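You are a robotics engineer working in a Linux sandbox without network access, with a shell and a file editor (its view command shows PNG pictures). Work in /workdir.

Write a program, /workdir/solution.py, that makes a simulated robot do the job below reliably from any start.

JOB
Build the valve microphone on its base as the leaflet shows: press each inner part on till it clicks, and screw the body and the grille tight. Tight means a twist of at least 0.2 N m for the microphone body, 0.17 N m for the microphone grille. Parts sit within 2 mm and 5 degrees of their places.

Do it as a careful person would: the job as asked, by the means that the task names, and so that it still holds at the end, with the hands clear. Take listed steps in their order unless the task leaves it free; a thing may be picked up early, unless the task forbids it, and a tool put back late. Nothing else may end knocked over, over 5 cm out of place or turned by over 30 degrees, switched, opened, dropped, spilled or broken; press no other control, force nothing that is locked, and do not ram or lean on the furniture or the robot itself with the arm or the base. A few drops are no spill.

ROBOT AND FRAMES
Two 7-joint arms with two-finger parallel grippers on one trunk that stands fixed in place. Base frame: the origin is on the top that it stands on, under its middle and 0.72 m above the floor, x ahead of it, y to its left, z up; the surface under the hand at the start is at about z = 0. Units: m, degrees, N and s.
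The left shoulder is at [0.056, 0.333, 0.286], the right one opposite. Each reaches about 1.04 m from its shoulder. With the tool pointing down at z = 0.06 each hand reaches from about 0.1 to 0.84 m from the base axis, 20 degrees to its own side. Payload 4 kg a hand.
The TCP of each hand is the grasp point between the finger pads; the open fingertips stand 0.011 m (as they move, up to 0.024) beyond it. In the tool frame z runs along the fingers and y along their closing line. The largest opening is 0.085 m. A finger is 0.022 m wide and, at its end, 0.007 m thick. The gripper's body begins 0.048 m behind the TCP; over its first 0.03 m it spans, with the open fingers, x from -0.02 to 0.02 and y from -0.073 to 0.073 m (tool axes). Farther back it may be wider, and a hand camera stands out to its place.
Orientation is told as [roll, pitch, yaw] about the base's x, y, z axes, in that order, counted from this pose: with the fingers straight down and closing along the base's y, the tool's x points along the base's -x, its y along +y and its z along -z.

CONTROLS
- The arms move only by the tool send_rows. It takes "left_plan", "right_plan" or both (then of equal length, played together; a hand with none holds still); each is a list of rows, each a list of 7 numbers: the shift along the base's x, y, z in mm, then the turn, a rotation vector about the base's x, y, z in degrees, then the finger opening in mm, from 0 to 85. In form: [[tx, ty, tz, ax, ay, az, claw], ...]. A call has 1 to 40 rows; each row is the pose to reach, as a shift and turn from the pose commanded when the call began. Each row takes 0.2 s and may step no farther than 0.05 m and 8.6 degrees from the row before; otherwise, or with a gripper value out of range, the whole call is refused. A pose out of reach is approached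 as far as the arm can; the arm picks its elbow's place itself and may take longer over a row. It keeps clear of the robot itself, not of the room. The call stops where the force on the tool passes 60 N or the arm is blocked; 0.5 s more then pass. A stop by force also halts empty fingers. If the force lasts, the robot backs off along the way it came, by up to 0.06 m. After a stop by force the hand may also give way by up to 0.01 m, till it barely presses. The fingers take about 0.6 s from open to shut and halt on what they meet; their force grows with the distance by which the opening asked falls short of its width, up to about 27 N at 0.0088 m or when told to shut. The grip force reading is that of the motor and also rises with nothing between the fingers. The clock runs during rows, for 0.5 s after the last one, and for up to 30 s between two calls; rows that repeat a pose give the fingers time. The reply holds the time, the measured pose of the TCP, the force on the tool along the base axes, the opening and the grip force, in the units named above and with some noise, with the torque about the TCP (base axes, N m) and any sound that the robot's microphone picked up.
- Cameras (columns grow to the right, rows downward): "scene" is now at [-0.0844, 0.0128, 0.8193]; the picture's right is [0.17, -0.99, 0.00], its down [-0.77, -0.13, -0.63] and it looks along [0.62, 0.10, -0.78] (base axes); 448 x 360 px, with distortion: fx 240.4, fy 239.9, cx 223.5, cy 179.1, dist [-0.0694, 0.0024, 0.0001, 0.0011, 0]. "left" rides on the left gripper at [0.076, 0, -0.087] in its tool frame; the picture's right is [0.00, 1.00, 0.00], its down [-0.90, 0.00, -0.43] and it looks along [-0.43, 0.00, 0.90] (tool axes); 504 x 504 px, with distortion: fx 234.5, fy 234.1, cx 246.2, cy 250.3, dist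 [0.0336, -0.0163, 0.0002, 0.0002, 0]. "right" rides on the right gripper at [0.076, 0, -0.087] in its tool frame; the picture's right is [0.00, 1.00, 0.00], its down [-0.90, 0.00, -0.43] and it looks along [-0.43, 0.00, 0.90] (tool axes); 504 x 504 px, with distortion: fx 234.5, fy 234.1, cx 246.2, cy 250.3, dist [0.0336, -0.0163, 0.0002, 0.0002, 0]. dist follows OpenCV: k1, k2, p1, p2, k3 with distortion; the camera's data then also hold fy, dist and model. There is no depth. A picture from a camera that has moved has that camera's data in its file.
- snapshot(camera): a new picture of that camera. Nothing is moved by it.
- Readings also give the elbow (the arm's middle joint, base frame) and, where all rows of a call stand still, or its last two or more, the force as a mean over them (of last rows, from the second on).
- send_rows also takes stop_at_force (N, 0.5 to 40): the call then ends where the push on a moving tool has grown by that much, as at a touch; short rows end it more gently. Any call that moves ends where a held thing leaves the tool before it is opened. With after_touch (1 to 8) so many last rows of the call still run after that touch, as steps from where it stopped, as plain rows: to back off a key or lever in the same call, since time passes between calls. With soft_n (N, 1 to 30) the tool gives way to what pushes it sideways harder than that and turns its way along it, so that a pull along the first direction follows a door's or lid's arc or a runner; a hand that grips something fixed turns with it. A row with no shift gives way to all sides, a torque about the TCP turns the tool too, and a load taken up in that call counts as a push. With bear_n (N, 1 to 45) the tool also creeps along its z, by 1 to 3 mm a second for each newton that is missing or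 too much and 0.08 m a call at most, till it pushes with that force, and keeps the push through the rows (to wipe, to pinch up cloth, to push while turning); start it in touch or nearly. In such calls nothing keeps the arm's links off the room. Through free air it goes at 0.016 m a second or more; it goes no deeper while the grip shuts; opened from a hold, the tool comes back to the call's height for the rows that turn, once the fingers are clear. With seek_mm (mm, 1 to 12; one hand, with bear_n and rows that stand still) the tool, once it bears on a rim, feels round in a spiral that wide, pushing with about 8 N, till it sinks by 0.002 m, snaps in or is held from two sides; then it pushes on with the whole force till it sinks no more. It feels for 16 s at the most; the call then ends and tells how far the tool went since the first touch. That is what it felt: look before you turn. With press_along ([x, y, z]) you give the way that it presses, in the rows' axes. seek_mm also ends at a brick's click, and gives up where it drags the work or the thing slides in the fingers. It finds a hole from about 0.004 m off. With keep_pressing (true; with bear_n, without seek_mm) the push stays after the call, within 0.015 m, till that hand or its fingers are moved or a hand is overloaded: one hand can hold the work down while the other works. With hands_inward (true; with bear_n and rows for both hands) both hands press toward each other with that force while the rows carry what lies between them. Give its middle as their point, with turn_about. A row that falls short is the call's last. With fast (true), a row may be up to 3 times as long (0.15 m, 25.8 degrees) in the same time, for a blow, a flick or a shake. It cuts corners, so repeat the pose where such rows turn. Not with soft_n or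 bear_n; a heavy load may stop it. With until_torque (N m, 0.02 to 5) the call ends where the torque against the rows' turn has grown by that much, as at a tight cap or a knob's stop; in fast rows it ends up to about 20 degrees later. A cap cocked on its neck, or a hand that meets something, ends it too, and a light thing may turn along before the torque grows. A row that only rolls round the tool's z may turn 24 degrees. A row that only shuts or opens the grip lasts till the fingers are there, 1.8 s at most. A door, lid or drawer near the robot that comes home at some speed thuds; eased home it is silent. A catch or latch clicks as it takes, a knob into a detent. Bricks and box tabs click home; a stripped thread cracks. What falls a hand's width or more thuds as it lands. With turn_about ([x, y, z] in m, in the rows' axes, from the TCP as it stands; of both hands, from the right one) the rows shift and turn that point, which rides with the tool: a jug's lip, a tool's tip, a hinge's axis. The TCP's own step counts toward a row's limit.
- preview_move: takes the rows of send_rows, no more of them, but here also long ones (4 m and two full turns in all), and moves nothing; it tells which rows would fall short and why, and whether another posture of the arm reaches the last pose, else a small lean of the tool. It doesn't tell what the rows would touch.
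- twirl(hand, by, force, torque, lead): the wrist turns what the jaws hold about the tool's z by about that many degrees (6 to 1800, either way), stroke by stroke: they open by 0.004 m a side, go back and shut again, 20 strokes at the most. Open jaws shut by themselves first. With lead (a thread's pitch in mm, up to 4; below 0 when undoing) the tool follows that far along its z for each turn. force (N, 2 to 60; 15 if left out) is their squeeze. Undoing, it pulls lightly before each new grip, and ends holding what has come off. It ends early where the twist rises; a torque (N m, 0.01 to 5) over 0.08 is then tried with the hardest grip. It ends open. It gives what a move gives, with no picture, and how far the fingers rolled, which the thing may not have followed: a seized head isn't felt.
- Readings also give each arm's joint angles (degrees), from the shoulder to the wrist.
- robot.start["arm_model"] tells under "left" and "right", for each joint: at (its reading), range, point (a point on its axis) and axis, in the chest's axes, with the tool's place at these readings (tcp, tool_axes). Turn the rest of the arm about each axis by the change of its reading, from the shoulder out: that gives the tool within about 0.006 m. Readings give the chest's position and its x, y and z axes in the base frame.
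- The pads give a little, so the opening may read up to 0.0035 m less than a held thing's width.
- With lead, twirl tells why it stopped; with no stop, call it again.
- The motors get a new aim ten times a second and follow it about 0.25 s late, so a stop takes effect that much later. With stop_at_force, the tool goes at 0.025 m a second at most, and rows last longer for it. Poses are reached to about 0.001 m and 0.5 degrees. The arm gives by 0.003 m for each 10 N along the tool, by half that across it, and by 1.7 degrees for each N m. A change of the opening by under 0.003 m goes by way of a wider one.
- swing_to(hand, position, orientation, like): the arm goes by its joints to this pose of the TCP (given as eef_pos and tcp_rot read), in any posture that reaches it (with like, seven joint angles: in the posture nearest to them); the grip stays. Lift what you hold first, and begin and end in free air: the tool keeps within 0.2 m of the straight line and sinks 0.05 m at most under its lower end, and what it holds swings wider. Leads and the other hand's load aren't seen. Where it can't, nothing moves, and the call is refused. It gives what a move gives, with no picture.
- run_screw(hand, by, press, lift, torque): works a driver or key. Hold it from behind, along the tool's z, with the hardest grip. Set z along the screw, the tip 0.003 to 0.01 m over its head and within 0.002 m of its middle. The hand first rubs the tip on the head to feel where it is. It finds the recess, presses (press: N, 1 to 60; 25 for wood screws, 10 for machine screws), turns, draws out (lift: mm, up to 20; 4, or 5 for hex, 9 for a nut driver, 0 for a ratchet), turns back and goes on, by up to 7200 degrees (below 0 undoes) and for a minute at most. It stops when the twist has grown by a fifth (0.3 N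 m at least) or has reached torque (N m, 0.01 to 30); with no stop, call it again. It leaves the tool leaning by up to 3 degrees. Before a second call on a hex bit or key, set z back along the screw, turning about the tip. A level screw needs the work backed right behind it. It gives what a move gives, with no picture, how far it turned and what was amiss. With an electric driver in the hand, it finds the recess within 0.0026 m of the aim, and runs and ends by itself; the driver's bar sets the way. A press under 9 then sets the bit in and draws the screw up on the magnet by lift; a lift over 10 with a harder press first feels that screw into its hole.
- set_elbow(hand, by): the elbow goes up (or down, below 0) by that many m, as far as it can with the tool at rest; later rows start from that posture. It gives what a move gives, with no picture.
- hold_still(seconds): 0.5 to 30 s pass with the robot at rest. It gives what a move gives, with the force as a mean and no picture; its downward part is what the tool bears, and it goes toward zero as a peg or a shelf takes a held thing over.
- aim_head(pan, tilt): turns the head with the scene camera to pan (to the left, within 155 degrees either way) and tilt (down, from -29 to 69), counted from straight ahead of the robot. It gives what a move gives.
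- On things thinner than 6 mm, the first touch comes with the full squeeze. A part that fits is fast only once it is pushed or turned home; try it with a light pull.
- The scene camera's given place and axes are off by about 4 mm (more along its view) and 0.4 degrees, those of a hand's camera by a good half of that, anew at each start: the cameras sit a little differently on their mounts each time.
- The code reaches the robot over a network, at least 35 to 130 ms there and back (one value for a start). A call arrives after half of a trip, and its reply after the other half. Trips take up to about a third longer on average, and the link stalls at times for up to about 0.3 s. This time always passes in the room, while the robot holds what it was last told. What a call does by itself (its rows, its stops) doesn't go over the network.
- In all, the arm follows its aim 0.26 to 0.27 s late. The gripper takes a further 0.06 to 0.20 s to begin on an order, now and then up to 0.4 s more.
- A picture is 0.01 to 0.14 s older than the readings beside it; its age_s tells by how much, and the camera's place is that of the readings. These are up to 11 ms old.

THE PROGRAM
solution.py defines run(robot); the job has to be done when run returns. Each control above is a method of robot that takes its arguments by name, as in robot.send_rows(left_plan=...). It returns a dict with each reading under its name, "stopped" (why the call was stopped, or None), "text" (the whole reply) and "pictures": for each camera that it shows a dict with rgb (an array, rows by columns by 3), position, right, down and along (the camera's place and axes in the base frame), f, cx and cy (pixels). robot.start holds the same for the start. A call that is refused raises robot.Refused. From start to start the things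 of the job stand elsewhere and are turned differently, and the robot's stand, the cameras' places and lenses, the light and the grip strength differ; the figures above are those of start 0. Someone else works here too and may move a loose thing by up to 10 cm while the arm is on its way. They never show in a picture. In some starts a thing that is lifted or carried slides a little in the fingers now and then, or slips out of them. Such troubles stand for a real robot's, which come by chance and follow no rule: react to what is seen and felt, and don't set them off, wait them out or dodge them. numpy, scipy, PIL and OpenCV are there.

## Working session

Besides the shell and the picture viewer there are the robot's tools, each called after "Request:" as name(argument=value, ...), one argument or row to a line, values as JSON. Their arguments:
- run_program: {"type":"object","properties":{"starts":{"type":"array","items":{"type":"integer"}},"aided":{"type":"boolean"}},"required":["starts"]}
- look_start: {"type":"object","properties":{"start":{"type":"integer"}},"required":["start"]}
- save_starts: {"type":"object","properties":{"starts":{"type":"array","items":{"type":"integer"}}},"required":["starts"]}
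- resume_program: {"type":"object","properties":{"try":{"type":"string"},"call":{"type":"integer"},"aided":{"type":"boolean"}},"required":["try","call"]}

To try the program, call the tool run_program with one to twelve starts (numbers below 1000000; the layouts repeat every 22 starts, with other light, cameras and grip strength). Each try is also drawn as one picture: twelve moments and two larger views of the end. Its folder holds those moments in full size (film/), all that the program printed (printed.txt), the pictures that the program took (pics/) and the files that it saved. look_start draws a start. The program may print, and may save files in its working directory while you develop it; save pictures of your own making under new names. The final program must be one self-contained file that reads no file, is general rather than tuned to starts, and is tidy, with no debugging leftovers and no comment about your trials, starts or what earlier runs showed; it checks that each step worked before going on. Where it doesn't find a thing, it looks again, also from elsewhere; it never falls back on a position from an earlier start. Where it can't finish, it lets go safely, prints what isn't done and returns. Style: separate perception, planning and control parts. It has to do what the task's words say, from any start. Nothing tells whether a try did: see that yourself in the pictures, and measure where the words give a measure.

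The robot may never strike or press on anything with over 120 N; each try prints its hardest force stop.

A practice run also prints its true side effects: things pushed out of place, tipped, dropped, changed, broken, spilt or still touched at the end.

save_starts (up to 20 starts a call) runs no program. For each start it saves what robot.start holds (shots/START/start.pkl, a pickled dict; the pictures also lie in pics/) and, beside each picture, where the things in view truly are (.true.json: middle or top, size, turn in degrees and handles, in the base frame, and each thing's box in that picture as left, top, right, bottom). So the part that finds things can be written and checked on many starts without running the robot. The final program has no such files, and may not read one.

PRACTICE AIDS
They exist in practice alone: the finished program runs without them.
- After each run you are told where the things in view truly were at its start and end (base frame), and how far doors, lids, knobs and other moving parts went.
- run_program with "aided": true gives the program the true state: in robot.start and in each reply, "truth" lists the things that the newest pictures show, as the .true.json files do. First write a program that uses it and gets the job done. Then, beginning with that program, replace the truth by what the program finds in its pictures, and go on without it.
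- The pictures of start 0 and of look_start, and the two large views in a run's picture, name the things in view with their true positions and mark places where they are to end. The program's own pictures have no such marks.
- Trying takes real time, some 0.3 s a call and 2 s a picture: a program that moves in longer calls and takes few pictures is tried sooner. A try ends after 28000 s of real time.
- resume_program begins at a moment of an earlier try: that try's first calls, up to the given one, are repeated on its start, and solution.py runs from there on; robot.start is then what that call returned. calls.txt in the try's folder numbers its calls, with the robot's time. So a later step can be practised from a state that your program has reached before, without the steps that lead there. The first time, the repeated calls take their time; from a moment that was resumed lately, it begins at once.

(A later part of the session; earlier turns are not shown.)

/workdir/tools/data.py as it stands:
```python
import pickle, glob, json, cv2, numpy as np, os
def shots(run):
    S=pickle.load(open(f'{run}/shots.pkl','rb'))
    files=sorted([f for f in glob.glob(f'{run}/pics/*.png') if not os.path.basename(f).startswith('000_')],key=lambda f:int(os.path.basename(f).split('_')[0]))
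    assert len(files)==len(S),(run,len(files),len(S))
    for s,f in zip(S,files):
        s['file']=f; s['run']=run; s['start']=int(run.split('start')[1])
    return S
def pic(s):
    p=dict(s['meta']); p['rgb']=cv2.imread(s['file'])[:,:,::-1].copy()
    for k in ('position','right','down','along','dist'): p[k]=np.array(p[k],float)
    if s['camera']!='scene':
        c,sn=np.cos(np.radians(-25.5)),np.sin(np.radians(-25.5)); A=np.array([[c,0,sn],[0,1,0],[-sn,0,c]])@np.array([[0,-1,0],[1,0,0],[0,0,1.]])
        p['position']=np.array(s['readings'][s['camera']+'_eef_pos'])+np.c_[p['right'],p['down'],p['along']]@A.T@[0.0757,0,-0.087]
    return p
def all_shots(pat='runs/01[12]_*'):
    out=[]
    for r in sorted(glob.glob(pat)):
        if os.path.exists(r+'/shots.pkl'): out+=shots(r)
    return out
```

```bash
cd /workdir; cat src/35_plan.py
```

```text
# =====================================================================================
# Planning: paths, views and grasps
# =====================================================================================

JOINT_EFFORT = np.array([0.30, 0.28, 0.0, 0.20, 0.14, 0.16, 0.14]) / 5      # seconds a degree
TRAVEL_MARGIN = 0.025
APPROACH = 0.08         # the straight last stretch to a grasp
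LIFT = 0.03             # the straight first stretch with a load, and the last one before setting it down
HOVER = 0.024           # a held part's height over the stack while the hand looks at the base


def effort(q0, q1):
    return length((q1 - q0) * JOINT_EFFORT)


def comfortable(side, tool):
    """Joint angles for tool pose(s), and whether they keep well away from the joints' limits."""
    q, ok = inverse(side, tool)
    return q, ok & (np.abs(q[..., 4]) < 80) & (np.abs(q[..., 6]) < 140) & (q[..., 3] > 14)


def cheapest_chain(nodes, way_is_free):
    """A chain of postures from nodes[0] to nodes[1], by A* that checks a way only when it needs it."""
    to_goal, parents = effort(nodes, nodes[1]), {}
    queue, checks = [(0.0, 0.0, 0, 0)], 0
    while queue and checks < 2500:
        _, cost, node, parent = heapq.heappop(queue)
        if node in parents:
            continue
        checks += 1
        if node and not way_is_free(nodes[parent], nodes[node]):
            continue
        parents[node] = parent
        if node == 1:
            chain = [1]
            while chain[-1]:
                chain.append(parents[chain[-1]])
            return list(nodes[chain[::-1]])
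        for i, total in enumerate(cost + 0.4 + effort(nodes[node], nodes)):
            if i not in parents:
                heapq.heappush(queue, (total + 1.5 * to_goal[i], total, i, node))
    return None


def laid_down(part, holds, tilt):
    """The part touching the table under its middle, tilted the way that makes the tool that holds it steeper."""
    R = turn(np.cross(holds.axis, -UP), tilt)
    bottom = -R[..., 2] * part.height / 2
    return Pose(bottom - lowest(part, Pose(bottom, R))[..., None] * UP, R)


@dataclass
class Grasp:
    side: str
    origin: Pose            # where the part is taken from
    hold: Pose              # the tool in the part's frame
    width: float
    opening: float
    cost: float
    tilt: float = 0.0       # the least tilt at which the part can be set down from this grasp
    spot: Pose = None       # where to set it down, if it can't be mounted from this grasp


class Planner:
    def __init__(self, world, postures, seen_free):
        """postures() gives both arms' joint angles; seen_free(points) where pictures showed room."""
        self.world, self.postures, self.seen_free = world, postures, seen_free

    def travel_height(self, held=None):
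        """The height above which nothing loose can be in the way, wherever it stands."""
        heights = [0.05] + [part.height for part in self.world.loose if part is not held]
        if held is not None or BASE in self.world.missing:
            heights.append(self.world.stack_top - 0.01)
        return max(heights) + 0.022

    def start_cost(self, side, q):
        """The effort to bring an arm to postures q, with that of parking the other one."""
        now = self.postures()
        return effort(now[side], q) + effort(now[OTHER[side]], PARK)

    # ---- paths

    def path(self, side, start, goal, balls, held=None):
        """Postures from start to goal with free, straight ways between them; None if there are none."""
        obstacles = Obstacles(self.world, side, without=(held,))
        ends = np.array([start, goal])
        end_tools = forward(side, ends)[2]
        end_gaps, end_lows = obstacles.clearance(side, ends, balls)
        height = self.travel_height(held)

        def free(q, margin):
            gap, low = obstacles.clearance(side, q, balls)
            away = forward(side, q)[2].p[:, None] - end_tools.p
            need_gap = np.min(end_gaps - 0.004 + 0.2 * length(away), axis=1)
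            need_low = np.min(end_lows - 0.004 + 0.7 * length(away[..., :2]), axis=1)
            return (gap >= np.minimum(need_gap, margin)) & (low >= np.minimum(need_low, height))

        def way_is_free(a, b, margin):
            return free(np.linspace(a, b, 6 + int(effort(a, b) * 12)), margin).all()

        if way_is_free(start, goal, TRAVEL_MARGIN):
            return [start, goal]
        vias = self._vias(side, ends, end_tools)
        for margin in (TRAVEL_MARGIN, TRAVEL_MARGIN / 2):
            nodes = np.concatenate([ends, vias[free(vias, margin)]])
            chain = cheapest_chain(nodes, lambda a, b: way_is_free(a, b, margin))
            if chain is not None:
                return chain
        return None

    @staticmethod
    def _vias(side, ends, end_tools):
        """Postures to pass through: all over the table, and over, behind and around both ends."""
        azimuth, radius, z = grid(range(-120, 121, 15), (0.3, 0.44, 0.58, 0.72), (0.2, 0.29, 0.38, 0.46))
        points = SHOULDER[side] * [1, 1, 0] + radius[:, None] * heading(azimuth) + z[:, None] * UP
        spread, ok = inverse(side, leaning_tool(side, points, np.interp(radius, (0.5, 0.72), (0, 30))))
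        spread[:, 6] = ends[:, 6].mean()
        vias = [spread[ok]]
        up, back = grid((0.0, 0.04, 0.08, 0.14, 0.22), (0.0, 0.05, 0.12))
        scatter = np.random.default_rng(0).normal(0.0, [20, 8, 0, 8, 12, 20, 55], (70, 7))
        for tool in (end_tools[0], end_tools[1]):
            near = tool.p + up[:, None] * UP - back[:, None] * tool.axis
            q, ok = inverse(side, Pose(near, np.repeat(tool.R[None], len(near), axis=0)))
            vias.append(q[ok][1:])
            if ok.any():
                around = q[ok][np.arange(len(scatter)) % ok.sum()] + scatter
                vias.append(around[comfortable(side, forward(side, around)[2])[1]])
        return np.concatenate(vias)

    # ---- views

    def views(self, point, size, sides=SIDES, target=None, seen_from=(), slant=42.0, distance=0.21, roll=None):
        """(side, posture) from which a hand camera sees a ball of some size, the best ones first.

        The line of sight is to have this slant and length, and to differ from the directions seen_from.
        """
        leans, rolls, right, down, distances = grid(
            (-25, 0, 20, 40, 60), (-130, -85, -40, 0, 40, 85, 130), (-0.55, 0.0, 0.55),
            (-0.55, -0.3, -0.1), (0.21, 0.25, 0.30, 0.38, 0.46))
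        rays = unit(np.stack([right, down, np.ones_like(down)], axis=-1)) @ CAMERA_AXES.T
        in_frame = np.arctan(np.maximum(np.abs(right), np.abs(down))) + np.arcsin(size / distances) < 0.74
        choices = []
        for side in sides:
            R = leaning_tool(side, point, leans).R @ turn_z(rolls)
            sight = -(R @ rays[..., None])[..., 0]
            eye = point + distances[:, None] * sight
            q, ok = comfortable(side, Pose(eye - R @ CAMERA_AT, R))
            cost = (0.25 * self.start_cost(side, q) + 14 * np.abs(distances - distance) + np.abs(q[:, 4]) / 60
                    + 0.6 * np.hypot(right, down + 0.25) + np.abs(angle_between(sight, UP) - slant) / 12)
            if roll is not None:
                cost += np.abs(rolls - roll) / 12
            for direction in seen_from:
                cost += np.maximum(50 - angle_between(sight, direction), 0) / 6
            choices += [(cost[i], side, q[i], eye[i]) for i in np.flatnonzero(ok & in_frame)]
        choices.sort(key=lambda choice: choice[0])
        everything = {side: Obstacles(self.world, side) for side in sides}
        others = {side: Obstacles(self.world, side, without=(target,)) for side in sides}
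        balls = hand_balls(WIDE_OPEN)
        for width in (min(size, 0.03), 0.003):
            for _, side, q, eye in choices[:1200]:
                if others[side].in_sight(eye, point, width):
                    gap, low = everything[side].clearance(side, q[None], balls)
                    if gap[0] > 0.03 and low[0] > self.travel_height():
                        yield side, q

    # ---- grasps

    def mounting_turn(self, side, part, hold):
        """The part's upright pose on the base that suits this arm and hold best; None if none does."""
        base = self.world.places[BASE].p
        obstacles = Obstacles(self.world, side, without=(BASE, part))
        balls = hand_balls(min(part.grip_width + 0.016, WIDE_OPEN))
        heights = np.linspace(part.seat, self.world.stack_top + HOVER + 0.02, 3)
        sweep = np.arange(-60.0, 61.0, 20.0) if part.torque else np.zeros(1)
        best, best_cost = None, np.inf
        for yaw in np.arange(0.0, 360.0, 15.0):
            z, extra = grid(heights, sweep)
            q, ok = inverse(side, Pose(base + z[:, None] * UP, turn_z(yaw + extra)) @ hold)
            if ok.all() and q[:, 3].min() > 14:
                gap = obstacles.clearance(side, q, balls)[0].min()
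                cost = np.abs(q[:, 6]).max() / 90 + 100 * max(0.035 - gap, 0.0)
                if gap > -0.004 and cost < best_cost:
                    best, best_cost = Pose(base + part.seat * UP, turn_z(yaw)), cost
        return best

    def grasp(self, part, avoid=()):
        """The best grasp of a loose part: one to mount it from, else one to stand it up or tip it over."""
        pose, above = self.world.places[part], self._holds_from_above(part)
        builders = [side for side in SIDES if self.mounting_turn(side, part, above[0][0]) is not None]
        if pose.tilt < 4:
            grasp = next(self._grasps(part, builders, *above, avoid), None)
            if grasp is not None and grasp.cost < 12:
                return grasp
        spots = self.free_spots(part, builders)
        for tilt in (0.0, 55.0, 90.0) if pose.tilt > 45 else (0.0,):
            hopeless = set()
            for grasp in self._grasps(part, SIDES, *self._holds_from_aside(part, pose, tilt), avoid):
                kind = (grasp.side, round(grasp.hold.p[2], 3), *np.round(grasp.hold.R[2], 2))
                if kind not in hopeless:
                    grasp.tilt = tilt
                    grasp.spot = next(self.standing_places(part, grasp, spots), None)
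                    if grasp.spot is not None:
                        return grasp
                    hopeless.add(kind)
        return None

    @staticmethod
    def _holds_from_above(part):
        """Holds along the part's axis, their widths and their costs."""
        yaws = np.array(part.sections[0].yaws, float)
        tcp = (part.grip_tip + finger_reach(part.grip_width)) * UP
        holds = Pose(np.tile(tcp, (len(yaws), 1)), turn_z(yaws) @ TOOL_DOWN)
        return holds, np.full(len(yaws), part.grip_width), np.zeros(len(yaws))

    @classmethod
    def _holds_from_aside(cls, part, pose, tilt):
        """Holds from which the part can be set down at this tilt, their widths and their costs.

        Each one puts a point of the pads (across, depth) on the part's axis at some height.
        """
        up = pose.R[2]
        level = bearing(up) if part.round else 0.0
        holds, widths, costs = cls._holds_from_above(part)
        found = [(holds.p, holds.R, widths, costs)] if pose.tilt < 90 and not tilt else []
        for section in part.sections:
            span = section.high - section.low
            heights = section.low + span * np.array([0.15, 0.35, 0.5, 0.65, 0.85] if span > 0.005 else [0.5])
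            sign, lean, height, across, depth = grid((1, -1), (0, 15, 30, 45, 60, 70, 90), heights,
                                                     (-0.006, 0.0, 0.006), (0.0045, 0.008, 0.013, 0.02))
            R, reach = turn_y(sign * (lean + tilt)) @ TOOL_DOWN, finger_reach(section.width)
            holds = Pose(height[:, None] * UP - (reach - depth)[:, None] * R[..., 2] - across[:, None] * R[..., 0], R)
            line = np.linspace(section.low, section.high, 40)
            x, _, z = np.moveaxis(holds.inverse().to_world(line[:, None] * UP), -1, 0)
            on_pad = (np.abs(x) < 0.0095) & (z < reach - 0.0015) & (z > reach - 0.035)
            contact = span * on_pad.mean(axis=1)
            middle = (on_pad @ line) / np.maximum(on_pad.sum(axis=1), 1)
            pad = np.stack(grid((-0.011, 0.011), 0.0, (reach, reach - 0.035)), axis=-1)
            clear = hand_height(laid_down(part, holds, tilt) @ holds, section.width)
            cost = (1.0 + (lean / 45) ** 2 + 2.5 * np.maximum(1 - contact / 0.018, 0) + 40 * np.abs(across)
                    + 30 * np.abs(middle - part.height / 2) + 300 * np.maximum(0.004 - clear, 0))
            good = ((contact >= min(0.004, 0.9 * span)) & (clear >= 0.002) & (lean + tilt < 165)
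                    & (holds.to_world(pad)[..., 2].min(axis=1) >= section.floor))
            yaw, index = grid(level + np.array(section.yaws), np.flatnonzero(good))
            index = index.astype(int)
            holds = Pose(np.zeros(3), turn_z(yaw)) @ holds[index]
            clear = hand_height(pose @ holds, section.width)
            cost = cost[index] + 12 * np.abs(holds.R[..., 1] @ up) + 300 * np.maximum(0.004 - clear, 0)
            keep = clear > 0.002
            found.append((holds.p[keep], holds.R[keep], np.full(keep.sum(), section.width), cost[keep]))
        p, R, widths, costs = (np.concatenate(column) for column in zip(*found))
        return Pose(p, R), widths, costs

    def _grasps(self, part, sides, holds, widths, costs, avoid):
        """Those of the holds that an arm can take, the best ones first."""
        tools = self.world.places[part] @ holds
        queue, postures = [], {}
        for side in sides:
            stations = [tools, tools.backed(0.03), tools.backed(APPROACH), tools.shifted(LIFT * UP)]
            q, ok = zip(*(comfortable(side, station) for station in stations))
            postures[side] = np.stack(q, axis=1)
            cost = (costs + 0.15 * self.start_cost(side, q[2]) + (q[0][:, 6] / 110) ** 2
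                    + (q[0][:, 4] / 55) ** 2 + (angle_between(tools.axis, -UP) / 45) ** 2
                    + np.maximum(35 - q[0][:, 3], 0) / 15)
            for old_side, old_R in avoid:
                if old_side == side:
                    cost += 4 * (length(rotation_vector(tools.R @ old_R.T)) < 25)
            queue += [(cost[i], False, side, i, 0.0) for i in np.flatnonzero(np.all(ok, axis=0))]
        heapq.heapify(queue)
        while queue:
            cost, checked, side, i, opening = heapq.heappop(queue)
            if checked:
                yield Grasp(side, self.world.places[part], holds[i], widths[i], opening, cost)
                continue
            for room, extra in ((0.024, 0.0), (0.012, 1.0)):
                opening = min(widths[i] + room, WIDE_OPEN)
                penalty = self._tightness(part, side, postures[side][i], tools[i], opening, widths[i])
                if penalty is not None:
                    heapq.heappush(queue, (cost + extra + penalty, True, side, i, opening))

    def _tightness(self, part, side, postures, tool, opening, width):
        """A cost for how narrowly the hand fits into a grasp; None if it does not fit."""
        balls = hand_balls(opening, width)
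        gap, low = Obstacles(self.world, side, without=(part,)).clearance(side, postures, balls)
        points = tool.to_world(balls[:, :3])
        pads = balls[:, 3] < 0.01
        palm = part.gap(self.world.places[part], points[~pads]) - balls[~pads, 3]
        if gap.min() < 0.002 or low.min() < 0.0015 or palm.min() < -0.002:
            return None
        tips = tool.to_world(np.concatenate([hand_balls(w, width)[pads, :3] for w in (opening, width + 0.008)]))
        unseen = 1.0 - np.mean(self.seen_free(tips - 0.001 * UP))
        return 150 * max(0.02 - gap.min(), 0.0) + 8 * unseen

    def free_spots(self, part, builders):
        """Bare places on the table from which a part can be taken from above, the nearest first."""
        x, y = grid(np.arange(0.0, 0.8, 0.03), np.arange(-0.66, 0.67, 0.03))
        spots = np.stack([x, y, np.zeros_like(x)], axis=-1)
        reach = np.array([length((spots - SHOULDER[side])[:, :2]) for side in builders]).reshape(-1, len(x))
        spots = spots[np.any((reach > 0.33) & (reach < 0.66), axis=0)]
        obstacles = Obstacles(self.world, SIDES[0], without=(part,))
        gap = np.min([obstacles.distance(spots + z * UP) for z in (0.01, 0.1, 0.2)], axis=0)
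        around = np.concatenate([r * heading(np.arange(0.0, 360.0, 30.0)) for r in (0.01, 0.03, 0.05)])
        bare = self.seen_free(spots[:, None] + around + 0.002 * UP).mean(axis=1)
        cost = (length(spots - self.world.places[part].p) + 0.5 * length(spots - self.world.places[BASE].p)
                + 5 * np.maximum(0.11 - gap, 0.0) + 3 * (1 - bare))
        good = (gap > 0.05) & (bare > 0.9)
        return spots[good][np.argsort(cost[good])]

    def standing_places(self, part, grasp, spots):
        """Poses on the spots in which this grasp can set the part down."""
        obstacles = Obstacles(self.world, grasp.side, without=(part,))
        balls = hand_balls(grasp.opening, grasp.width)
        turned = Pose(np.zeros(3), turn_z(np.arange(0.0, 360.0, 15.0))) @ laid_down(part, grasp.hold, grasp.tilt)
        for spot in spots[:150:2]:
            stands = turned.shifted(spot)
            tools = stands @ grasp.hold
            stations = [tools, tools.backed(0.03), tools.backed(APPROACH), tools.shifted(LIFT * UP)]
            q, ok = (np.stack(a, axis=1) for a in zip(*(comfortable(grasp.side, s) for s in stations)))
            strain = (q[:, 0, 6] / 110) ** 2 + (q[:, 0, 4] / 40) ** 2
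            for i in sorted(np.flatnonzero(ok.all(axis=1) & (strain < 1.8)), key=strain.__getitem__)[:5]:
                gap, low = obstacles.clearance(grasp.side, q[i], balls)
                if low.min() < 0.0015:
                    return
                if gap.min() > TRAVEL_MARGIN:
                    yield stands[i]
                    break
```

```bash
cd /workdir; cat src/50_job.py; cat exp/harness.py; cat tools/build.sh
```

```text
# =====================================================================================
# Control: the job
# =====================================================================================

HEAD_POSES = ((0, 59), (30, 52), (-30, 52), (0, 40), (70, 62), (-70, 62))       # pan, tilt
ATTEMPTS = 6
SEARCH_VIEWS = 40


class Job:
    def __init__(self, robot):
        self.rig, self.world = Rig(robot), World()
        self.arms = {side: Arm(self.rig, side) for side in SIDES}
        self.sight = Sight(self.world)
        self.planner = Planner(self.world, lambda: {side: arm.posture for side, arm in self.arms.items()},
                               self.sight.seen_free)
        self.failed_grasps = []     # (side, the tool's axes) that did not work on the present part

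    # ---- getting about

    def go(self, arm, posture):
        """Parks the other arm and brings this one to a posture."""
        other = self.arms[OTHER[arm.side]]
        if effort(other.posture, PARK) > 0.3:
            self.travel(other, PARK)
        self.travel(arm, posture)

    def travel(self, arm, posture):
        goal = forward(arm.side, posture)[2]
        for _ in range(3):
            path = self.planner.path(arm.side, arm.posture, posture, arm.balls(), arm.part)
            if path is None:
                raise NoWay(f"the {arm.side} arm has no free way")
            arm.travel(path)
            if length(arm.pose.p - goal.p) < 0.008 and length(rotation_vector(arm.pose.R @ goal.R.T)) < 3:
                return
        raise NoWay(f"the {arm.side} arm falls short of its goal")

    def clear_view(self):
        """Lifts both hands above the leaflet's height and swings them out to the sides."""
        for arm in self.arms.values():
            arm.move_to(arm.pose.shifted(max(0.40 - arm.pose.p[2], 0.0) * UP))
        for arm in self.arms.values():
            halfway = np.r_[(arm.posture[0] + PARK[0]) / 2, PARK[1:]]
            if not (arm.swing(PARK) or arm.swing(halfway) and arm.swing(PARK)):
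                raise NoWay(f"the {arm.side} arm can't swing aside")

    # ---- looking

    def view(self, arm):
        """A new view from a hand."""
        if arm.part is not None:
            self.world.places[arm.part] = arm.load_pose
        return self.sight.hand_view(self.rig.picture(arm.side), arm.side, arm.pose.p, arm.opening)

    def view_of(self, point, size, **wishes):
        """Takes a hand to where its camera sees a point; gives its view, or None if no hand gets there."""
        for side, posture in itertools.islice(self.planner.views(point, size, **wishes), 0, 25, 6):
            arm = self.arms[side]
            if arm.part is None:
                arm.claw = WIDE_OPEN
            try:
                self.go(arm, posture)
            except NoWay:
                continue
            return self.view(arm)
        return None

    def survey(self):
        """Finds the table, the leaflet and the base from the head, and calibrates the hands' cameras."""
        self.clear_view()
        views = []
        for pan, tilt in HEAD_POSES:
            self.rig.call("aim_head", pan=pan, tilt=tilt)
            views.append(self.sight.head_view(self.rig.picture("scene")))
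            if self.sight.read_room(views):
                break
        else:
            raise Mishap("the table with the leaflet and the base is not to be seen")
        for side in sorted(SIDES, key=lambda side: -length(SHOULDER[side] - self.world.places[BASE].p)):
            if not any(self.calibrate(side, slant) for slant in (18, 30, 8)):
                raise Mishap(f"the {side} camera could not be calibrated on the base")

    def calibrate(self, side, slant):
        views, places = [], []
        for roll in (-85, 0, 85):
            view = self.view_of(self.world.places[BASE].p + BASE_PLATE * UP, BASE.size, sides=(side,),
                                target=BASE, slant=slant, distance=0.28, roll=roll)
            if view is None or not self.sight.find_base(view):
                return False
            views.append(view)
            places.append(self.world.places[BASE])
        if not self.sight.calibrate(views, places):
            return False
        for view in views:
            self.sight.search(view)
        return True

    def find(self, wanted, slant=25):
        """Looks over the table till these parts are found; False if no place is left to look at."""
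        for _ in range(SEARCH_VIEWS):
            if not any(part in self.world.missing for part in wanted):
                break
            hint = max(self.sight.hints, key=lambda hint: hint.match.score, default=None)
            if hint is not None:
                point = hint.match.middle
                view = self.view_of(point, hint.match.part.size, seen_from=[hint.view.sight(point)],
                                    slant=35, distance=0.28)
            else:
                point = self.sight.least_searched()
                if point is None:
                    break
                view = self.view_of(point, 0.03, slant=slant, distance=0.42)
            if view is not None:
                self.sight.search(view)
            self.sight.refute(hint)
        return not any(part in self.world.missing for part in wanted)

    def insist_on(self, part):
        """Finds a part, going over the table a second time from other directions if need be."""
        if not self.find([part]):
            self.sight.search_anew()
            if not self.find([part], slant=50):
                raise Hopeless(f"the {part.name} is not to be found")

    def examine(self, part):
        """Looks at a part from two sides, or three if it leans; False if it is not where it was."""
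        views = []
        for slant in (42, 42, 20):
            middle = part.middle(self.world.places[part])
            view = self.view_of(middle, part.size, target=part, slant=slant,
                                seen_from=[view.sight(middle) for view in views])
            if view is None:
                raise Mishap(f"no hand can look at the {part.name}")
            views.append(view)
            if not self.sight.check(view) or len(views) > 1 and not self.sight.locate(part, views):
                return False
            if len(views) > 1 and self.world.places[part].tilt < 4:
                break
        return True

    def measure(self, part, arm):
        """Brings a part's place up to date from where the hand is; False if anything has gone."""
        view = self.view(arm)
        return self.sight.check(view) and self.sight.follow(part, view)

    def measure_base(self, arm):
        if not self.sight.follow(BASE, self.view(arm)):
            self.insist_on(BASE)

    # ---- taking and setting down

    def take(self, part, grasp):
        """Grips a part and lifts it. False if a last look shows it elsewhere than planned."""
        arm, planned = self.arms[grasp.side], grasp.origin
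        arm.claw = grasp.opening
        self.go(arm, inverse(arm.side, (planned @ grasp.hold).backed(APPROACH))[0])
        if not self.measure(part, arm) or length(self.world.places[part].p - planned.p) > 0.004:
            return False
        pose = self.world.places[part]
        tool = pose @ grasp.hold
        clearing = part_clearing(part, grasp)
        arm.move_to(tool.backed(clearing + 0.008), 0.025)
        if not self.measure(part, arm) or length(self.world.places[part].p - pose.p) > 0.003:
            arm.move_to(tool.backed(APPROACH))
            return False
        for back in (clearing / 2, 0.0):
            if arm.feel_to(tool.backed(back), 0.004):
                arm.move_to(tool.backed(APPROACH))
                raise Mishap(f"the fingers met something on their way to the {part.name}")
        if not arm.grip(part, grasp):
            arm.release(grasp.opening)
            arm.move_to(tool.backed(APPROACH))
            raise Mishap(f"the fingers did not close on the {part.name}")
        miss = arm.pose.to_local(tool.p) * [1.0, 0.0, 1.0]
        grasp.hold = grasp.hold.shifted(-grasp.hold.R @ miss)
        arm.move_to(arm.pose.shifted(LIFT * UP), 0.012)
        return True

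    def set_down(self, arm, stand):
        """Sets the held part on the table and draws the hand back. If it is tilted, it may topple."""
        part, grasp = arm.part, arm.grasp
        tool = stand @ grasp.hold
        self.go(arm, inverse(arm.side, tool.shifted(LIFT * UP))[0])
        arm.move_to(tool.shifted(0.014 * UP))
        if not arm.feel_to(tool.shifted(-0.008 * UP), 0.0015, 2.0):
            arm.move_to(tool.shifted(LIFT * UP))
            raise Mishap(f"the {part.name} did not touch the table")
        arm.release(grasp.opening)
        self.world.places[part] = stand
        arm.move_to(arm.pose.backed(APPROACH), 0.02)
        if stand.tilt > 4:
            self.sight.lose(part, stand.p)

    def fetch(self, part):
        """Gives the arm that holds the part ready for mounting."""
        for _ in range(8):
            self.find(self.world.missing)
            self.insist_on(part)
            if not self.examine(part):
                continue
            grasp = self.planner.grasp(part, self.failed_grasps)
            if grasp is None:
                raise Mishap(f"no hand can take the {part.name}")
            self.failed_grasps.append((grasp.side, (grasp.origin @ grasp.hold).R))
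            taken = self.take(part, grasp)
            self.failed_grasps.pop()
            if taken and grasp.spot is None:
                return self.arms[grasp.side]
            if taken:
                self.set_down(self.arms[grasp.side], grasp.spot)
        raise Mishap(f"the {part.name} could not be taken from above")

    # ---- mounting

    def hover(self, arm):
        """Holds the part over the stack; gives the tool's pose for the part's bottom at height 0."""
        for _ in range(4):
            seat = self.planner.mounting_turn(arm.side, arm.part, arm.grasp.hold)
            if seat is None:
                raise Mishap(f"the {arm.side} hand can't reach the base")
            before = self.world.places[BASE].p
            tool = Pose(before, seat.R) @ arm.grasp.hold
            self.go(arm, inverse(arm.side, tool.shifted((self.world.stack_top + HOVER) * UP))[0])
            self.measure_base(arm)
            moved = self.world.places[BASE].p - before
            if length(moved) < 0.008 and length((arm.pose.p - tool.p)[:2]) < 0.008:
                return tool.shifted(moved)
        raise Mishap("the base is not where it was seen")

    def lower(self, arm, tool):
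        """Lowers the held part along the base's axis till it touches."""
        part = arm.part
        bottom = arm.grasp.hold.inverse().p
        start, near = self.world.stack_top + HOVER, part.entry + 0.011
        heights = np.linspace(start, near, 2 + int((start - near) / 0.035))[1:]
        for height in (*heights, part.entry + 0.007, part.entry + 0.003, part.seat - 0.006):
            step = 0.005 if height >= near else 0.002
            if arm.feel_to(tool.shifted(height * UP), step, point=bottom):
                return

    def lift_off(self, arm):
        """Lifts the held part straight up till it is over the stack."""
        arm.move_to(arm.pose.shifted(max(self.world.stack_top + HOVER - arm.load_pose.p[2], 0.0) * UP), 0.01)

    def press(self, arm, tool):
        """Presses the held part on; True once it has clicked."""
        since = len(self.rig.sounds)
        for spiral in (4, 7):
            self.lower(arm, tool)
            if not self.rig.heard("snap", since):
                arm.stay(6, bear_n=18, seek_mm=spiral)
            if self.rig.heard("snap", since):
                return True
            self.lift_off(arm)
            tool = self.hover(arm)
        return False

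    def screw(self, arm, tool):
        """Screws the held part on; True once it has taken its twist."""
        part = arm.part
        self.lower(arm, tool)
        arm.stay(3, bear_n=6)
        arm.part = None
        del self.world.places[part]
        for by in (180, 720, 720, 720, 720):
            reply = self.rig.call("twirl", hand=arm.side, by=by, force=20, torque=part.torque,
                                  lead=THREAD_PITCH * 1000)
            arm.claw = arm.opening
            if "rose to the torque" in reply["text"]:
                return True
            base = self.world.places[BASE]
            match = refine(BASE, base, [self.view(arm)], 0.002)
            if match.score > 0.55:
                self.world.places[BASE] = base = match.pose
            centred = Pose(base.p + arm.pose.p[2] * UP, frame_along(-UP, arm.pose.R[:, 1]))
            if length(centred.p - arm.pose.p) > 0.0008:
                arm.move_to(arm.steered(centred, np.zeros(3)))
        return False

    def feel_top(self, arm, part):
        """The height of the stack's top, felt with the fingertips."""
        opening = 0.034 if part is BODY else 0.0
        over = Pose(self.world.places[BASE].p + (part.top + finger_reach(opening)) * UP,
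                    frame_along(-UP, arm.pose.R[:, 1]))
        arm.set_opening(opening)
        arm.move_to(over.shifted(0.015 * UP))
        arm.feel_to(over.shifted(-0.005 * UP))
        height = arm.pose.p[2] - finger_reach(opening)
        arm.move_to(over.shifted(0.03 * UP))
        return height

    def mount(self, arm):
        """Presses or screws the held part on, lets go and checks that it sits at its height."""
        part, tool = arm.part, self.hover(arm)
        done = self.screw(arm, tool) if part.torque else self.press(arm, tool)
        if not done and not part.torque:
            raise Mishap(f"the {part.name} did not click")
        arm.release(part.grip_width + 0.016)
        arm.move_to(arm.pose.shifted((part.top + 0.045 - arm.pose.p[2]) * UP), 0.02)
        self.world.places.pop(part, None)
        self.world.mounted.append(part)
        excess = self.feel_top(arm, part) - part.top
        if not done or abs(excess) > 0.002:
            self.world.mounted.remove(part)
            raise Hopeless(f"the {part.name} is not home: its top is {excess * 1000:.1f} mm off")

    def put_away(self, arm):
        """Sets the part that an arm holds on a bare spot of the table, or else back where it was."""
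        spots = self.planner.free_spots(arm.part, (arm.side,))
        stands = itertools.islice(self.planner.standing_places(arm.part, arm.grasp, spots), 0, 12, 3)
        for stand in (*stands, arm.grasp.origin):
            try:
                return self.set_down(arm, stand)
            except NoWay:
                continue
        raise Hopeless(f"there is no place to set the {arm.part.name} down")

    def install(self, part):
        self.failed_grasps = []
        for _ in range(ATTEMPTS):
            try:
                for arm in self.arms.values():
                    if arm.part is not None:
                        self.put_away(arm)
                return self.mount(self.fetch(part))
            except Mishap as mishap:
                print(f"Trying again: {mishap}.")
                if isinstance(mishap, Dropped):
                    self.sight.lose(part, mishap.place)
        raise Hopeless(f"the {part.name} could not be mounted")

    def finish(self):
        """Sets down whatever is still held and takes the hands away."""
        for arm in self.arms.values():
            try:
                if arm.part is not None:
                    self.put_away(arm)
                self.travel(arm, PARK)
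            except (Mishap, Hopeless) as trouble:
                print(f"While clearing up: {trouble}.")


def part_clearing(part, grasp):
    """How far the tool has to be drawn back from a grasp for the fingertips to be past the part."""
    return min(finger_reach(grasp.width) - load_balls(part, grasp.hold)[:, 2].min() + 0.004, APPROACH)


def run(robot):
    cv2.setNumThreads(1)
    job = Job(robot)
    try:
        job.survey()
        for part in ORDER:
            job.install(part)
    except (Mishap, Hopeless) as trouble:
        print(f"Giving up: {trouble}.")
    job.finish()
    left = ", ".join(part.name for part in job.world.loose)
    print(f"Not mounted: {left}." if left else "The microphone is built.")
ALL = (BASE,) + ORDER
def _short(part): return part.name.split()[-1]
def _instrument(job, robot):
    say = robot.say
    def err(part, pose):
        t = robot.T.get(part.name)
        if t is None: return 'p=%s tilt %.0f' % (np.round(part.middle(pose), 4).tolist(), pose.tilt)
        return 'err=%s tilt %.0f/%d' % (np.round((part.middle(pose) - t['centre']) * 1000, 1).tolist(), pose.tilt, t['tilt'])
    def wrap_(obj, name, before=None, after=None):
        f = getattr(obj, name)
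        def g(*a, **k):
            if before: before(*a, **k)
            t0 = _time.process_time(); r = f(*a, **k)
            if after: after(r, _time.process_time() - t0, *a, **k)
            return r
        setattr(obj, name, g)
    s, w = job.sight, job.world
    def tag(t): robot.tag = t
    wrap_(job, 'install', lambda part: say('======', part.name, robot.T.get(part.name)))
    wrap_(job, 'calibrate', lambda side, slant: tag('look microphone base'), lambda r, t, side, slant: say('calibrated', side, r, np.round(s.mounts[side].p * 1000, 1).tolist(), np.round(rotation_vector(s.mounts[side].R), 2).tolist(), err(BASE, w.places[BASE])))
    wrap_(job, 'find', lambda *a, **k: tag('search'))
    wrap_(job, 'examine', lambda part: tag('look ' + part.name))
    wrap_(job, 'measure', lambda part, arm: tag('pre ' + part.name))
    wrap_(job, 'measure_base', lambda arm: tag('base'))
    wrap_(job, 'survey', lambda: tag('scene'))
    wrap_(job, 'feel_top', None, lambda r, t, arm, part: say('TOP', _short(part), round((r - part.top) * 1000, 1)))
    wrap_(job, 'view', None, lambda r, t, arm: arm.part and say('held', _short(arm.part), err(arm.part, arm.load_pose)))
    wrap_(job.planner, 'grasp', None, lambda g, t, part, *a: say('grasp', g and (g.side, round(float(g.cost), 1), float(g.width), round(float(g.opening), 3), 'slant %.0f' % angle_between(g.hold.axis, -UP), g.spot and np.round(g.spot.p, 2).tolist(), g.tilt), '%.1fs' % t))
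    wrap_(s, '_settle', lambda part, m, v, good: say('settle', _short(part), good, np.round(m.scores, 2).tolist(), err(part, m.pose)))
    wrap_(s, 'lose', lambda part, p: say('LOSE', _short(part), robot.T.get(part.name)))
    wrap_(s, '_try_hint', None, lambda r, t, h, v: say('  hint', _short(h.match.part), round(h.match.score, 2), 'FOUND ' + err(h.match.part, w.places[h.match.part]) + ('?' if h.match.part in s.doubtful else '') if h.match.part in w.places else 'refuted ' + err(h.match.part, h.match.pose)))
    wrap_(s, 'search', None, lambda r, t, v: say('searched %.1fs' % t, 'missing', [_short(p) for p in w.missing], 'hints', [(_short(h.match.part), round(h.match.score, 2)) for h in s.hints], 'unsearched', int(s.unsearched.sum())))
_Job, _run = Job, run
def run(robot):
    global Job, print
    robot = Proxy(robot); import builtins
    def print(*a): robot.say('PRINT', *a); builtins.print(*a)
    def Job(r):
        job = _Job(r); _instrument(job, robot); _tweak(job); return job
    try: _run(robot)
    except BaseException as e:
        robot.say(_tb.format_exc()); builtins.print('CRASH', repr(e))
    robot.close()
def _tweak(job): pass
#!/bin/bash
# build.sh dev [extra] | final
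cd /workdir
if [ "$1" = final ]; then cat src/*.py > solution.py; else cat src/*.py exp/logproxy.py exp/harness.py $2 > solution.py; fi
python3 -c "import ast;ast.parse(open('solution.py').read())" && python3 -m pyflakes solution.py 2>/dev/null; wc -l solution.py
```

```bash
cd /workdir; cat dev/t29.py; echo ------; cat dev/t30.py; echo -----; cat dev/lib.py; echo ----; cat exp/logproxy.py
```

```text
exec(open('/workdir/dev/lib.py').read())
import multiprocessing as mp
def one(run):
    if not os.path.exists(run+'/shots.pkl'): return []
    M=run_mounts(run); out=[]
    for s in shots(run):
        if s['camera']=='scene' or not any(x['name']==BASE.name for x in s['truth'] or []): continue
        t=s['all_truth'][BASE.name]; c=np.array(t['centre']); d=np.array(s['meta']['position'])-c
        az=wrap(np.degrees(np.arctan2(d[1],d[0]))-t['yaw']+90); sl=angle_between(d,UP)
        if abs(az)<70 and 25<sl<75 and length(d)<0.36 and angle_between(-d,s['meta']['along'])<48:
            v=mkview(s,M[s['camera']]); b=c*[1,1,0]; P=b+0.0265*heading(t['yaw']-90.)+0.018*UP
            if not v.at(v.open,P+0.005*CUBE).all(): continue
            rgb=np.float32(undist(pic(s))); logs=np.log(cv2.GaussianBlur(rgb,(0,0),0.7)+8); col=np.dstack([logs.mean(2),logs[...,0]-logs[...,1],logs[...,2]-logs[...,1]])
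            mat=mat_colour(col[v.open][::7])
            if mat is None: continue
            a,z=np.meshgrid(np.arange(-30,31,1.),np.arange(0.008,0.030,0.001)); pts=b+0.0265*heading(t['yaw']-90+a)+z[...,None]*UP
            im=sample(np.float32(col-mat),v.camera.project(pts)); out.append((run[-3:],s['call'],length(d),az,sl,im))
    return out
with mp.Pool(2) as P: R=sum(P.map(one,sorted(glob.glob('runs/01[78]_*'))),[])
pickle.dump(R,open('dev/badge.pkl','wb')); print(len(R))
for r in R[::max(1,len(R)//25)]:
    im=r[5]; i,j=np.unravel_index(im[...,1].argmin(),im.shape[:2]); print(r[0],r[1],'d%.2f az%.0f sl%.0f'%r[2:5],'peak a',j-30,'z',i+8,(im[i,j]*100).round(),'collar',(np.median(im[8:12,[5,10,50,55]].reshape(-1,3),axis=0)*100).round())
------
exec(open('/workdir/dev/lib.py').read())
import multiprocessing as mp
def one(run):
    if not os.path.exists(run+'/shots.pkl'): return []
    M=run_mounts(run); out=[]
    for s in shots(run):
        if s['camera']=='scene' or not any(x['name']==BASE.name for x in s['truth'] or []): continue
        t=s['all_truth'][BASE.name]; c=np.array(t['centre']); d=np.array(s['meta']['position'])-c
        az=wrap(bearing(d)-t['yaw']+90); sl=angle_between(d,UP)
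        if 33<sl<75 and length(d)<0.34 and angle_between(-d,s['meta']['along'])<44:
            v=mkview(s,M[s['camera']]); b=standing(c*[1,1,0])
            if v.at(v.open,BASE.hull(b)).mean()<0.7: continue
            m=refine(BASE,b,[v],0.001); a=badge_bearing(v,m.pose)
            P=b.p+0.0265*heading(t['yaw']-90.)+0.021*UP
            out.append((az,sl,length(d)*100,m.score*100,length(m.pose.p-b.p)*1000,np.nan if a is None else wrap(a-t['yaw']+90),v.at(v.open,P+0.004*CUBE).mean()))
    return out
with mp.Pool(2) as P: R=np.array(sum(P.map(one,sorted(glob.glob('runs/01[78]_*'))),[]))
R=R[np.argsort(np.abs(R[:,0]))]; np.set_printoptions(precision=1); print(R[np.abs(R[:,0])<70]); far=R[np.abs(R[:,0])>=70]; print(len(far),far[~np.isnan(far[:,5])],far[:,3].min())
-----
import os; os.environ['OPENBLAS_NUM_THREADS']='1'
import sys, os, pickle, time, glob; sys.path.insert(0,'/workdir/tools'); os.chdir('/workdir')
from data import *; from mont import mont
for _f in sorted(glob.glob('/workdir/src/*.py')): exec(compile(open(_f).read(),_f,'exec'))
cv2.setNumThreads(1)
np.set_printoptions(precision=2,suppress=True,linewidth=200)
ALL=(BASE,)+ORDER; BYNAME={p.name:p for p in ALL}; EYE=Pose(np.zeros(3),np.eye(3))
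def true_pose(part, t):
    c = np.array(t['centre'], float)
    if t['tilt'] < 3:
        return Pose(np.r_[c[:2], 0.009 if t['foot_top_z'][0] > 0.005 else 0.0], turn_z(float(t['yaw'])))
    R = turn_z(float(t['yaw'])) @ turn_y(float(t['tilt']))
    return Pose(c - R[:, 2] * part.height / 2, R)
def true_leaflet(T):
    t=T.get('microphone leaflet')
    if t is None: return None
    R = turn_z(t['yaw'] - 90.0); return Pose(np.r_[t['centre'][:2], 0] + R[:, 0] * LEAFLET_DEPTH / 2, R)
def undist(p):
    K=np.array([[p['f'],0,p['cx']],[0,p['fy'],p['cy']],[0,0,1]]); return cv2.undistort(p['rgb'],K,np.array(p['dist'],float))
def draw(view,rgb,part,pose,size=250,span=1.35,tpl=True,gamma=0.7):
    cam=view.camera; c=part.middle(pose); uv=cam.project(c); d=cam.pose.to_local(c)[2]
    r=cam.focal[0]*np.hypot(part.radius,part.height/2)*span/d*(length(c-cam.pose.p)/d)**0.7; k=size/2/r
    M=np.array([[k,0,size/2-uv[0]*k],[0,k,size/2-uv[1]*k]])
    im=cv2.warpAffine(np.ascontiguousarray(rgb[:,:,::-1]),M,(size,size),flags=cv2.INTER_CUBIC)
    im=(255*(im/255.)**gamma).astype(np.uint8)
    if tpl:
        t=Template(part,pose,view)
        for u in cam.project(pose.to_world(t.points[:t.count]))@M[:,:2].T+M[:,2]: cv2.circle(im,(int(u[0]*16),int(u[1]*16)),14,(0,255,255),-1,cv2.LINE_AA,4)
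    return im
def calibrated():
    mounts,inst=pickle.load(open('dev/ba.pkl','rb'))
    def mount(s):
        x=mounts.get((s['run'],s['camera']),np.zeros(7)); return Pose(x[:3],Rotation.from_rotvec(x[3:6]).as_matrix())
    def place(s,part):
        tp=true_pose(part,s['all_truth'][part.name]); k=(s['run'],part.name,tuple(np.round(tp.p[:2],2)))
        return Pose(*inst[k]) if k in inst and tp.tilt<3 else None
    return mount,place
def tool_of(s,side):
    r=s['readings']; return Pose(np.array(r[side+'_eef_pos'],float),Rotation.from_euler('xyz',r[side+'_tcp_rot'],degrees=True).as_matrix()@TOOL_DOWN)
def mkview(s,mount=None,mats=None):
    p=pic(s); pose=Pose(p["position"],Sight._axes(p))@(mount or EYE); return View(p,s["camera"],pose,covers_of(s),[] if mats is None else mats)
def covers_of(s):
    if s['camera']!='scene': return [tool_of(s,s['camera']).to_world(c) for c in gripper_solids(s['readings'][s['camera']+'_opening'])]
    rods=[]
    for side in SIDES:
        tool=tool_of(s,side); elbow=np.array(s['readings'][side+'_elbow']); wrist=tool.backed(WRIST_TO_TCP).p
        rods+=[(SHOULDER[side]*[1,1,0],SHOULDER[side],0.06),(SHOULDER[side],elbow,0.075),(elbow,wrist,0.075),(wrist,tool.p,0.09)]
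    return [(np.linspace(a,b,6)[:,None]+r*unit(CUBE)).reshape(-1,3) for a,b,r in rods]
LAYOUTS=pickle.load(open('exp/layouts.pkl','rb'))
def survey_shots():
    out=[]
    for run in sorted(glob.glob('runs/010_*')):
        if not os.path.exists(run+'/survey.pkl'): continue
        log,T=pickle.load(open(run+'/survey.pkl','rb')); files=sorted(f for f in glob.glob(run+'/pics/*.png') if '/000_' not in f); st=int(run.split('start')[1])
        for (cam,p,h,qs),f in zip(log,files):
            r={}
            for side in SIDES:
                e,w,t=forward(side,qs[side])
                if side==cam: t=Pose(h[0],h[1])
                r.update({side+'_eef_pos':t.p,side+'_tcp_rot':Rotation.from_matrix(t.R@TOOL_DOWN).as_euler('xyz',degrees=True),side+'_elbow':e,side+'_opening':0.085})
            out.append(dict(camera=cam,meta={k:v for k,v in p.items() if k!='rgb'},all_truth={**LAYOUTS[st%22],**T},tag='scene' if cam=='scene' else 'survey',readings=r,file=f,run=run,start=st))
    return out
import re
def run_mounts(run):
    log=open(run+'/log.txt').read(); out={}
    for side in SIDES:
        m=re.search(r'calibrated %s True (\[.*?\]) (\[.*?\])'%side,log)
        out[side]=Pose(np.array(eval(m[1]))/1000,Rotation.from_rotvec(eval(m[2]),degrees=True).as_matrix()) if m else EYE
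    return out
def by_call(run): return {s['call']:s for s in shots(run)}
def sheet(ims,name,cols=4):
    ims=list(ims); ims+=[0*ims[0]]*(-len(ims)%cols); cv2.imwrite(name,np.vstack([np.hstack(ims[i:i+cols]) for i in range(0,len(ims),cols)]))
----


# ---------------------------------------------------------------- development logging
import pickle as _pickle, time as _time, traceback as _tb
CAP = 2100
class Proxy:
    tag = ''
    def __init__(s, robot):
        s._r = robot; s.start = robot.start; s.Refused = robot.Refused; s.f = open('log.txt', 'w'); s.n = 0
        s.last = robot.start; s.shots = []; s.T = {}; s.note_truth(robot.start)
    def note_truth(s, r):
        for t in r.get('truth', []) or []: s.T[t['name']] = t
    def say(s, *a):
        s.f.write('# ' + ' '.join(str(x) for x in a) + '\n'); s.f.flush()
    def __getattr__(s, name):
        def call(**kw):
            if s.last['time_s'] > CAP: raise SystemExit('dev time cap')
            try: r = getattr(s._r, name)(**kw); s.n += 1
            except s.Refused as e: s.say('REFUSED', name, str(e)[:200]); raise
            if name == 'snapshot':
                s.note_truth(r); cam = kw['camera']
                s.shots.append(dict(call=s.n, camera=cam, meta={k: v for k, v in r['pictures'][cam].items() if k != 'rgb'}, truth=r.get('truth'), all_truth=dict(s.T), tag=getattr(s, 'tag', None),
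                                    readings={k: v for k, v in s.last.items() if k.startswith(('left_', 'right_', 'time'))}))
                s.f.write(f'{s.n} snapshot {cam} {getattr(s, "tag", "")}\n'); s.f.flush(); return r
            if name == 'preview_move': return r
            s.last = r
            side = kw.get('hand') or ('left' if 'left_plan' in kw else 'right'); plan = kw.get(side + '_plan')
            opt = {k: v for k, v in kw.items() if not k.endswith('_plan') and k not in ('hand', 'like', 'orientation', 'position')}
            extra = [l.split('; the commanded')[0][:200] for l in r['text'].split('\n') if not l.startswith(('time_s', 'left_', 'right_', 'chest', 'head pan', 'left joints', 'right joints'))]
            s.f.write(f"{s.n} t={r['time_s']} {name if name != 'send_rows' else ''} {side[0]} {'' if plan is None else str(len(plan)) + 'x' + str([round(v, 1) for v in plan[-1]]).replace(' ', '')} {opt or ''} p={r[side + '_eef_pos']} r={r[side + '_tcp_rot']} F={r[side + '_wrist_force']} M={r[side + '_moment']} o={r[side + '_opening']} q={[round(v) for v in r[side + '_joint angles']]} {extra or ''}\n".replace(', ', ','))
            s.f.flush(); return r
        return call
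    def close(s):
        _pickle.dump(s.shots, open('shots.pkl', 'wb')); s.say('cpu', round(_time.process_time(), 1))
```

```bash
cd /workdir; ls; ls dev | head -100; ls runs | tail -30; cat dev/smoke.py; cat dev/t21.py
```

```text
dev
exp
pics
runs
shots
solution.py
src
start0
tools
view
a.txt
b.txt
ba.pkl
ba.py
badge.pkl
caps.pkl
collect.py
colours.pkl
core.py
drift.py
gmm.py
lib.py
lib_old.py
lying_valve.png
old_shapes.py
palette.py
smoke.py
src_017
t1.py
t10.py
t10_0.pkl
t10_1.pkl
t10b.py
t10c.py
t11.py
t11_0.txt
t11b.py
t12.py
t13.py
t14.py
t14_0.pkl
t14_1.pkl
t14b.py
t14c.py
t15.py
t16.py
t17.py
t18.py
t19.py
t2.py
t20.py
t21.py
t22.py
t23.py
t24.py
t25.py
t26.py
t27.py
t28.py
t29.py
t3.py
t30.py
t4.py
t5.py
t6.py
t7.py
t8.py
t9.py
x.png
015_start109
015_start110
015_start111
015_start114
015_start95
015_start97
016_start111
017_start100
017_start103
017_start105
017_start106
017_start107
017_start108
017_start109
017_start110
017_start111
017_start114
017_start95
017_start97
018_start115
018_start116
018_start118
018_start119
018_start120
018_start121
018_start123
018_start124
018_start126
018_start134
018_start135
# kinematic mock: checks that the built solution gets through its first calls
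import os,sys,pickle,numpy as np,tempfile
os.environ['OPENBLAS_NUM_THREADS']='1'
src=open('/workdir/solution.py').read(); G={}; exec(compile(src,'solution.py','exec'),G)
sys.path.insert(0,'/workdir/tools'); os.chdir('/workdir'); from data import *
S=shots('runs/013_start89'); P=[pic(s) for s in S[:8]]; start=pickle.load(open('shots/1/start.pkl','rb')); os.chdir(tempfile.mkdtemp())
from scipy.spatial.transform import Rotation as Ro
class R:
    class Refused(Exception): pass
    def __init__(s): s.start=start; s.r=dict(start,text='',stopped=None); s.n=0
    def send_rows(s,**k):
        side='left' if 'left_plan' in k else 'right'; row=k[side+'_plan'][-1]; r=s.r=dict(s.r)
        r[side+'_eef_pos']=list(np.array(r[side+'_eef_pos'])+np.array(row[:3])/1000); r[side+'_opening']=row[6]/1000
        r[side+'_tcp_rot']=list((Ro.from_rotvec(row[3:6],degrees=True)*Ro.from_euler('xyz',r[side+'_tcp_rot'],degrees=True)).as_euler('xyz',degrees=True)); return r
    def swing_to(s,hand,position,orientation,like):
        s.n+=1
        if s.n%4==0: raise s.Refused('mock')
        r=s.r=dict(s.r); r[hand+'_eef_pos']=position; r[hand+'_tcp_rot']=orientation; r[hand+'_joint angles']=like; return r
    def aim_head(s,**k): return s.r
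    def snapshot(s,camera): return dict(pictures={camera:P[0] if camera=='scene' else P[1]})
G['run'](R())
if os.path.exists('log.txt'): print(''.join(l[:150].rstrip()+'\n' for l in open('log.txt').readlines()[-8:]))
exec(open('/workdir/dev/lib.py').read())
import multiprocessing as mp
def world_of(L):
    T=LAYOUTS[L]; w=World(); w.leaflet=true_leaflet(T)
    for p in ALL:
        if p.name in T:
            pose=true_pose(p,T[p.name])
            if pose.tilt>3: pose=pose.shifted(-lowest(p,pose)*UP)
            w.places[p]=pose
    return w
def one(a):
    L,mode=a; out=[]
    for part in ORDER:
        w=world_of(L)
        if part not in w.places: continue
        for p in ORDER[:ORDER.index(part)]: w.places.pop(p,None); w.mounted.append(p)
        if mode!='own':
            rng=np.random.default_rng(L); R=turn_z(rng.uniform(0,360))@turn_y(float(mode)); c=part.middle(w.places[part])*[1,1,0]
            pose=Pose(c-R[:,2]*part.height/2,R); w.places[part]=pose.shifted(-lowest(part,pose)*UP)
        elif w.places[part].tilt<4: continue
        pl=Planner(w,lambda:{s:PARK for s in SIDES},lambda pts:(pts[...,0]>0.05)&(pts[...,0]<0.95)&(np.abs(pts[...,1])<0.6))
        t0=time.time(); g=pl.grasp(part)
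        out.append(f"{part.name.split()[-1][:5]}:"+('NONE' if g is None else f"{g.side[0]} c{g.cost:.0f} s{angle_between(g.hold.axis,-UP):.0f} t{g.tilt:.0f}")+f" {time.time()-t0:.0f}s")
    return f"L{L} {mode} "+' | '.join(out)
if __name__=='__main__':
    with mp.Pool(2) as P:
        for r in P.imap(one,[(L,m) for m in sys.argv[1].split(',') for L in range(0,22,int(sys.argv[2]))]):
            if ':' in r: print(r,flush=True)
```

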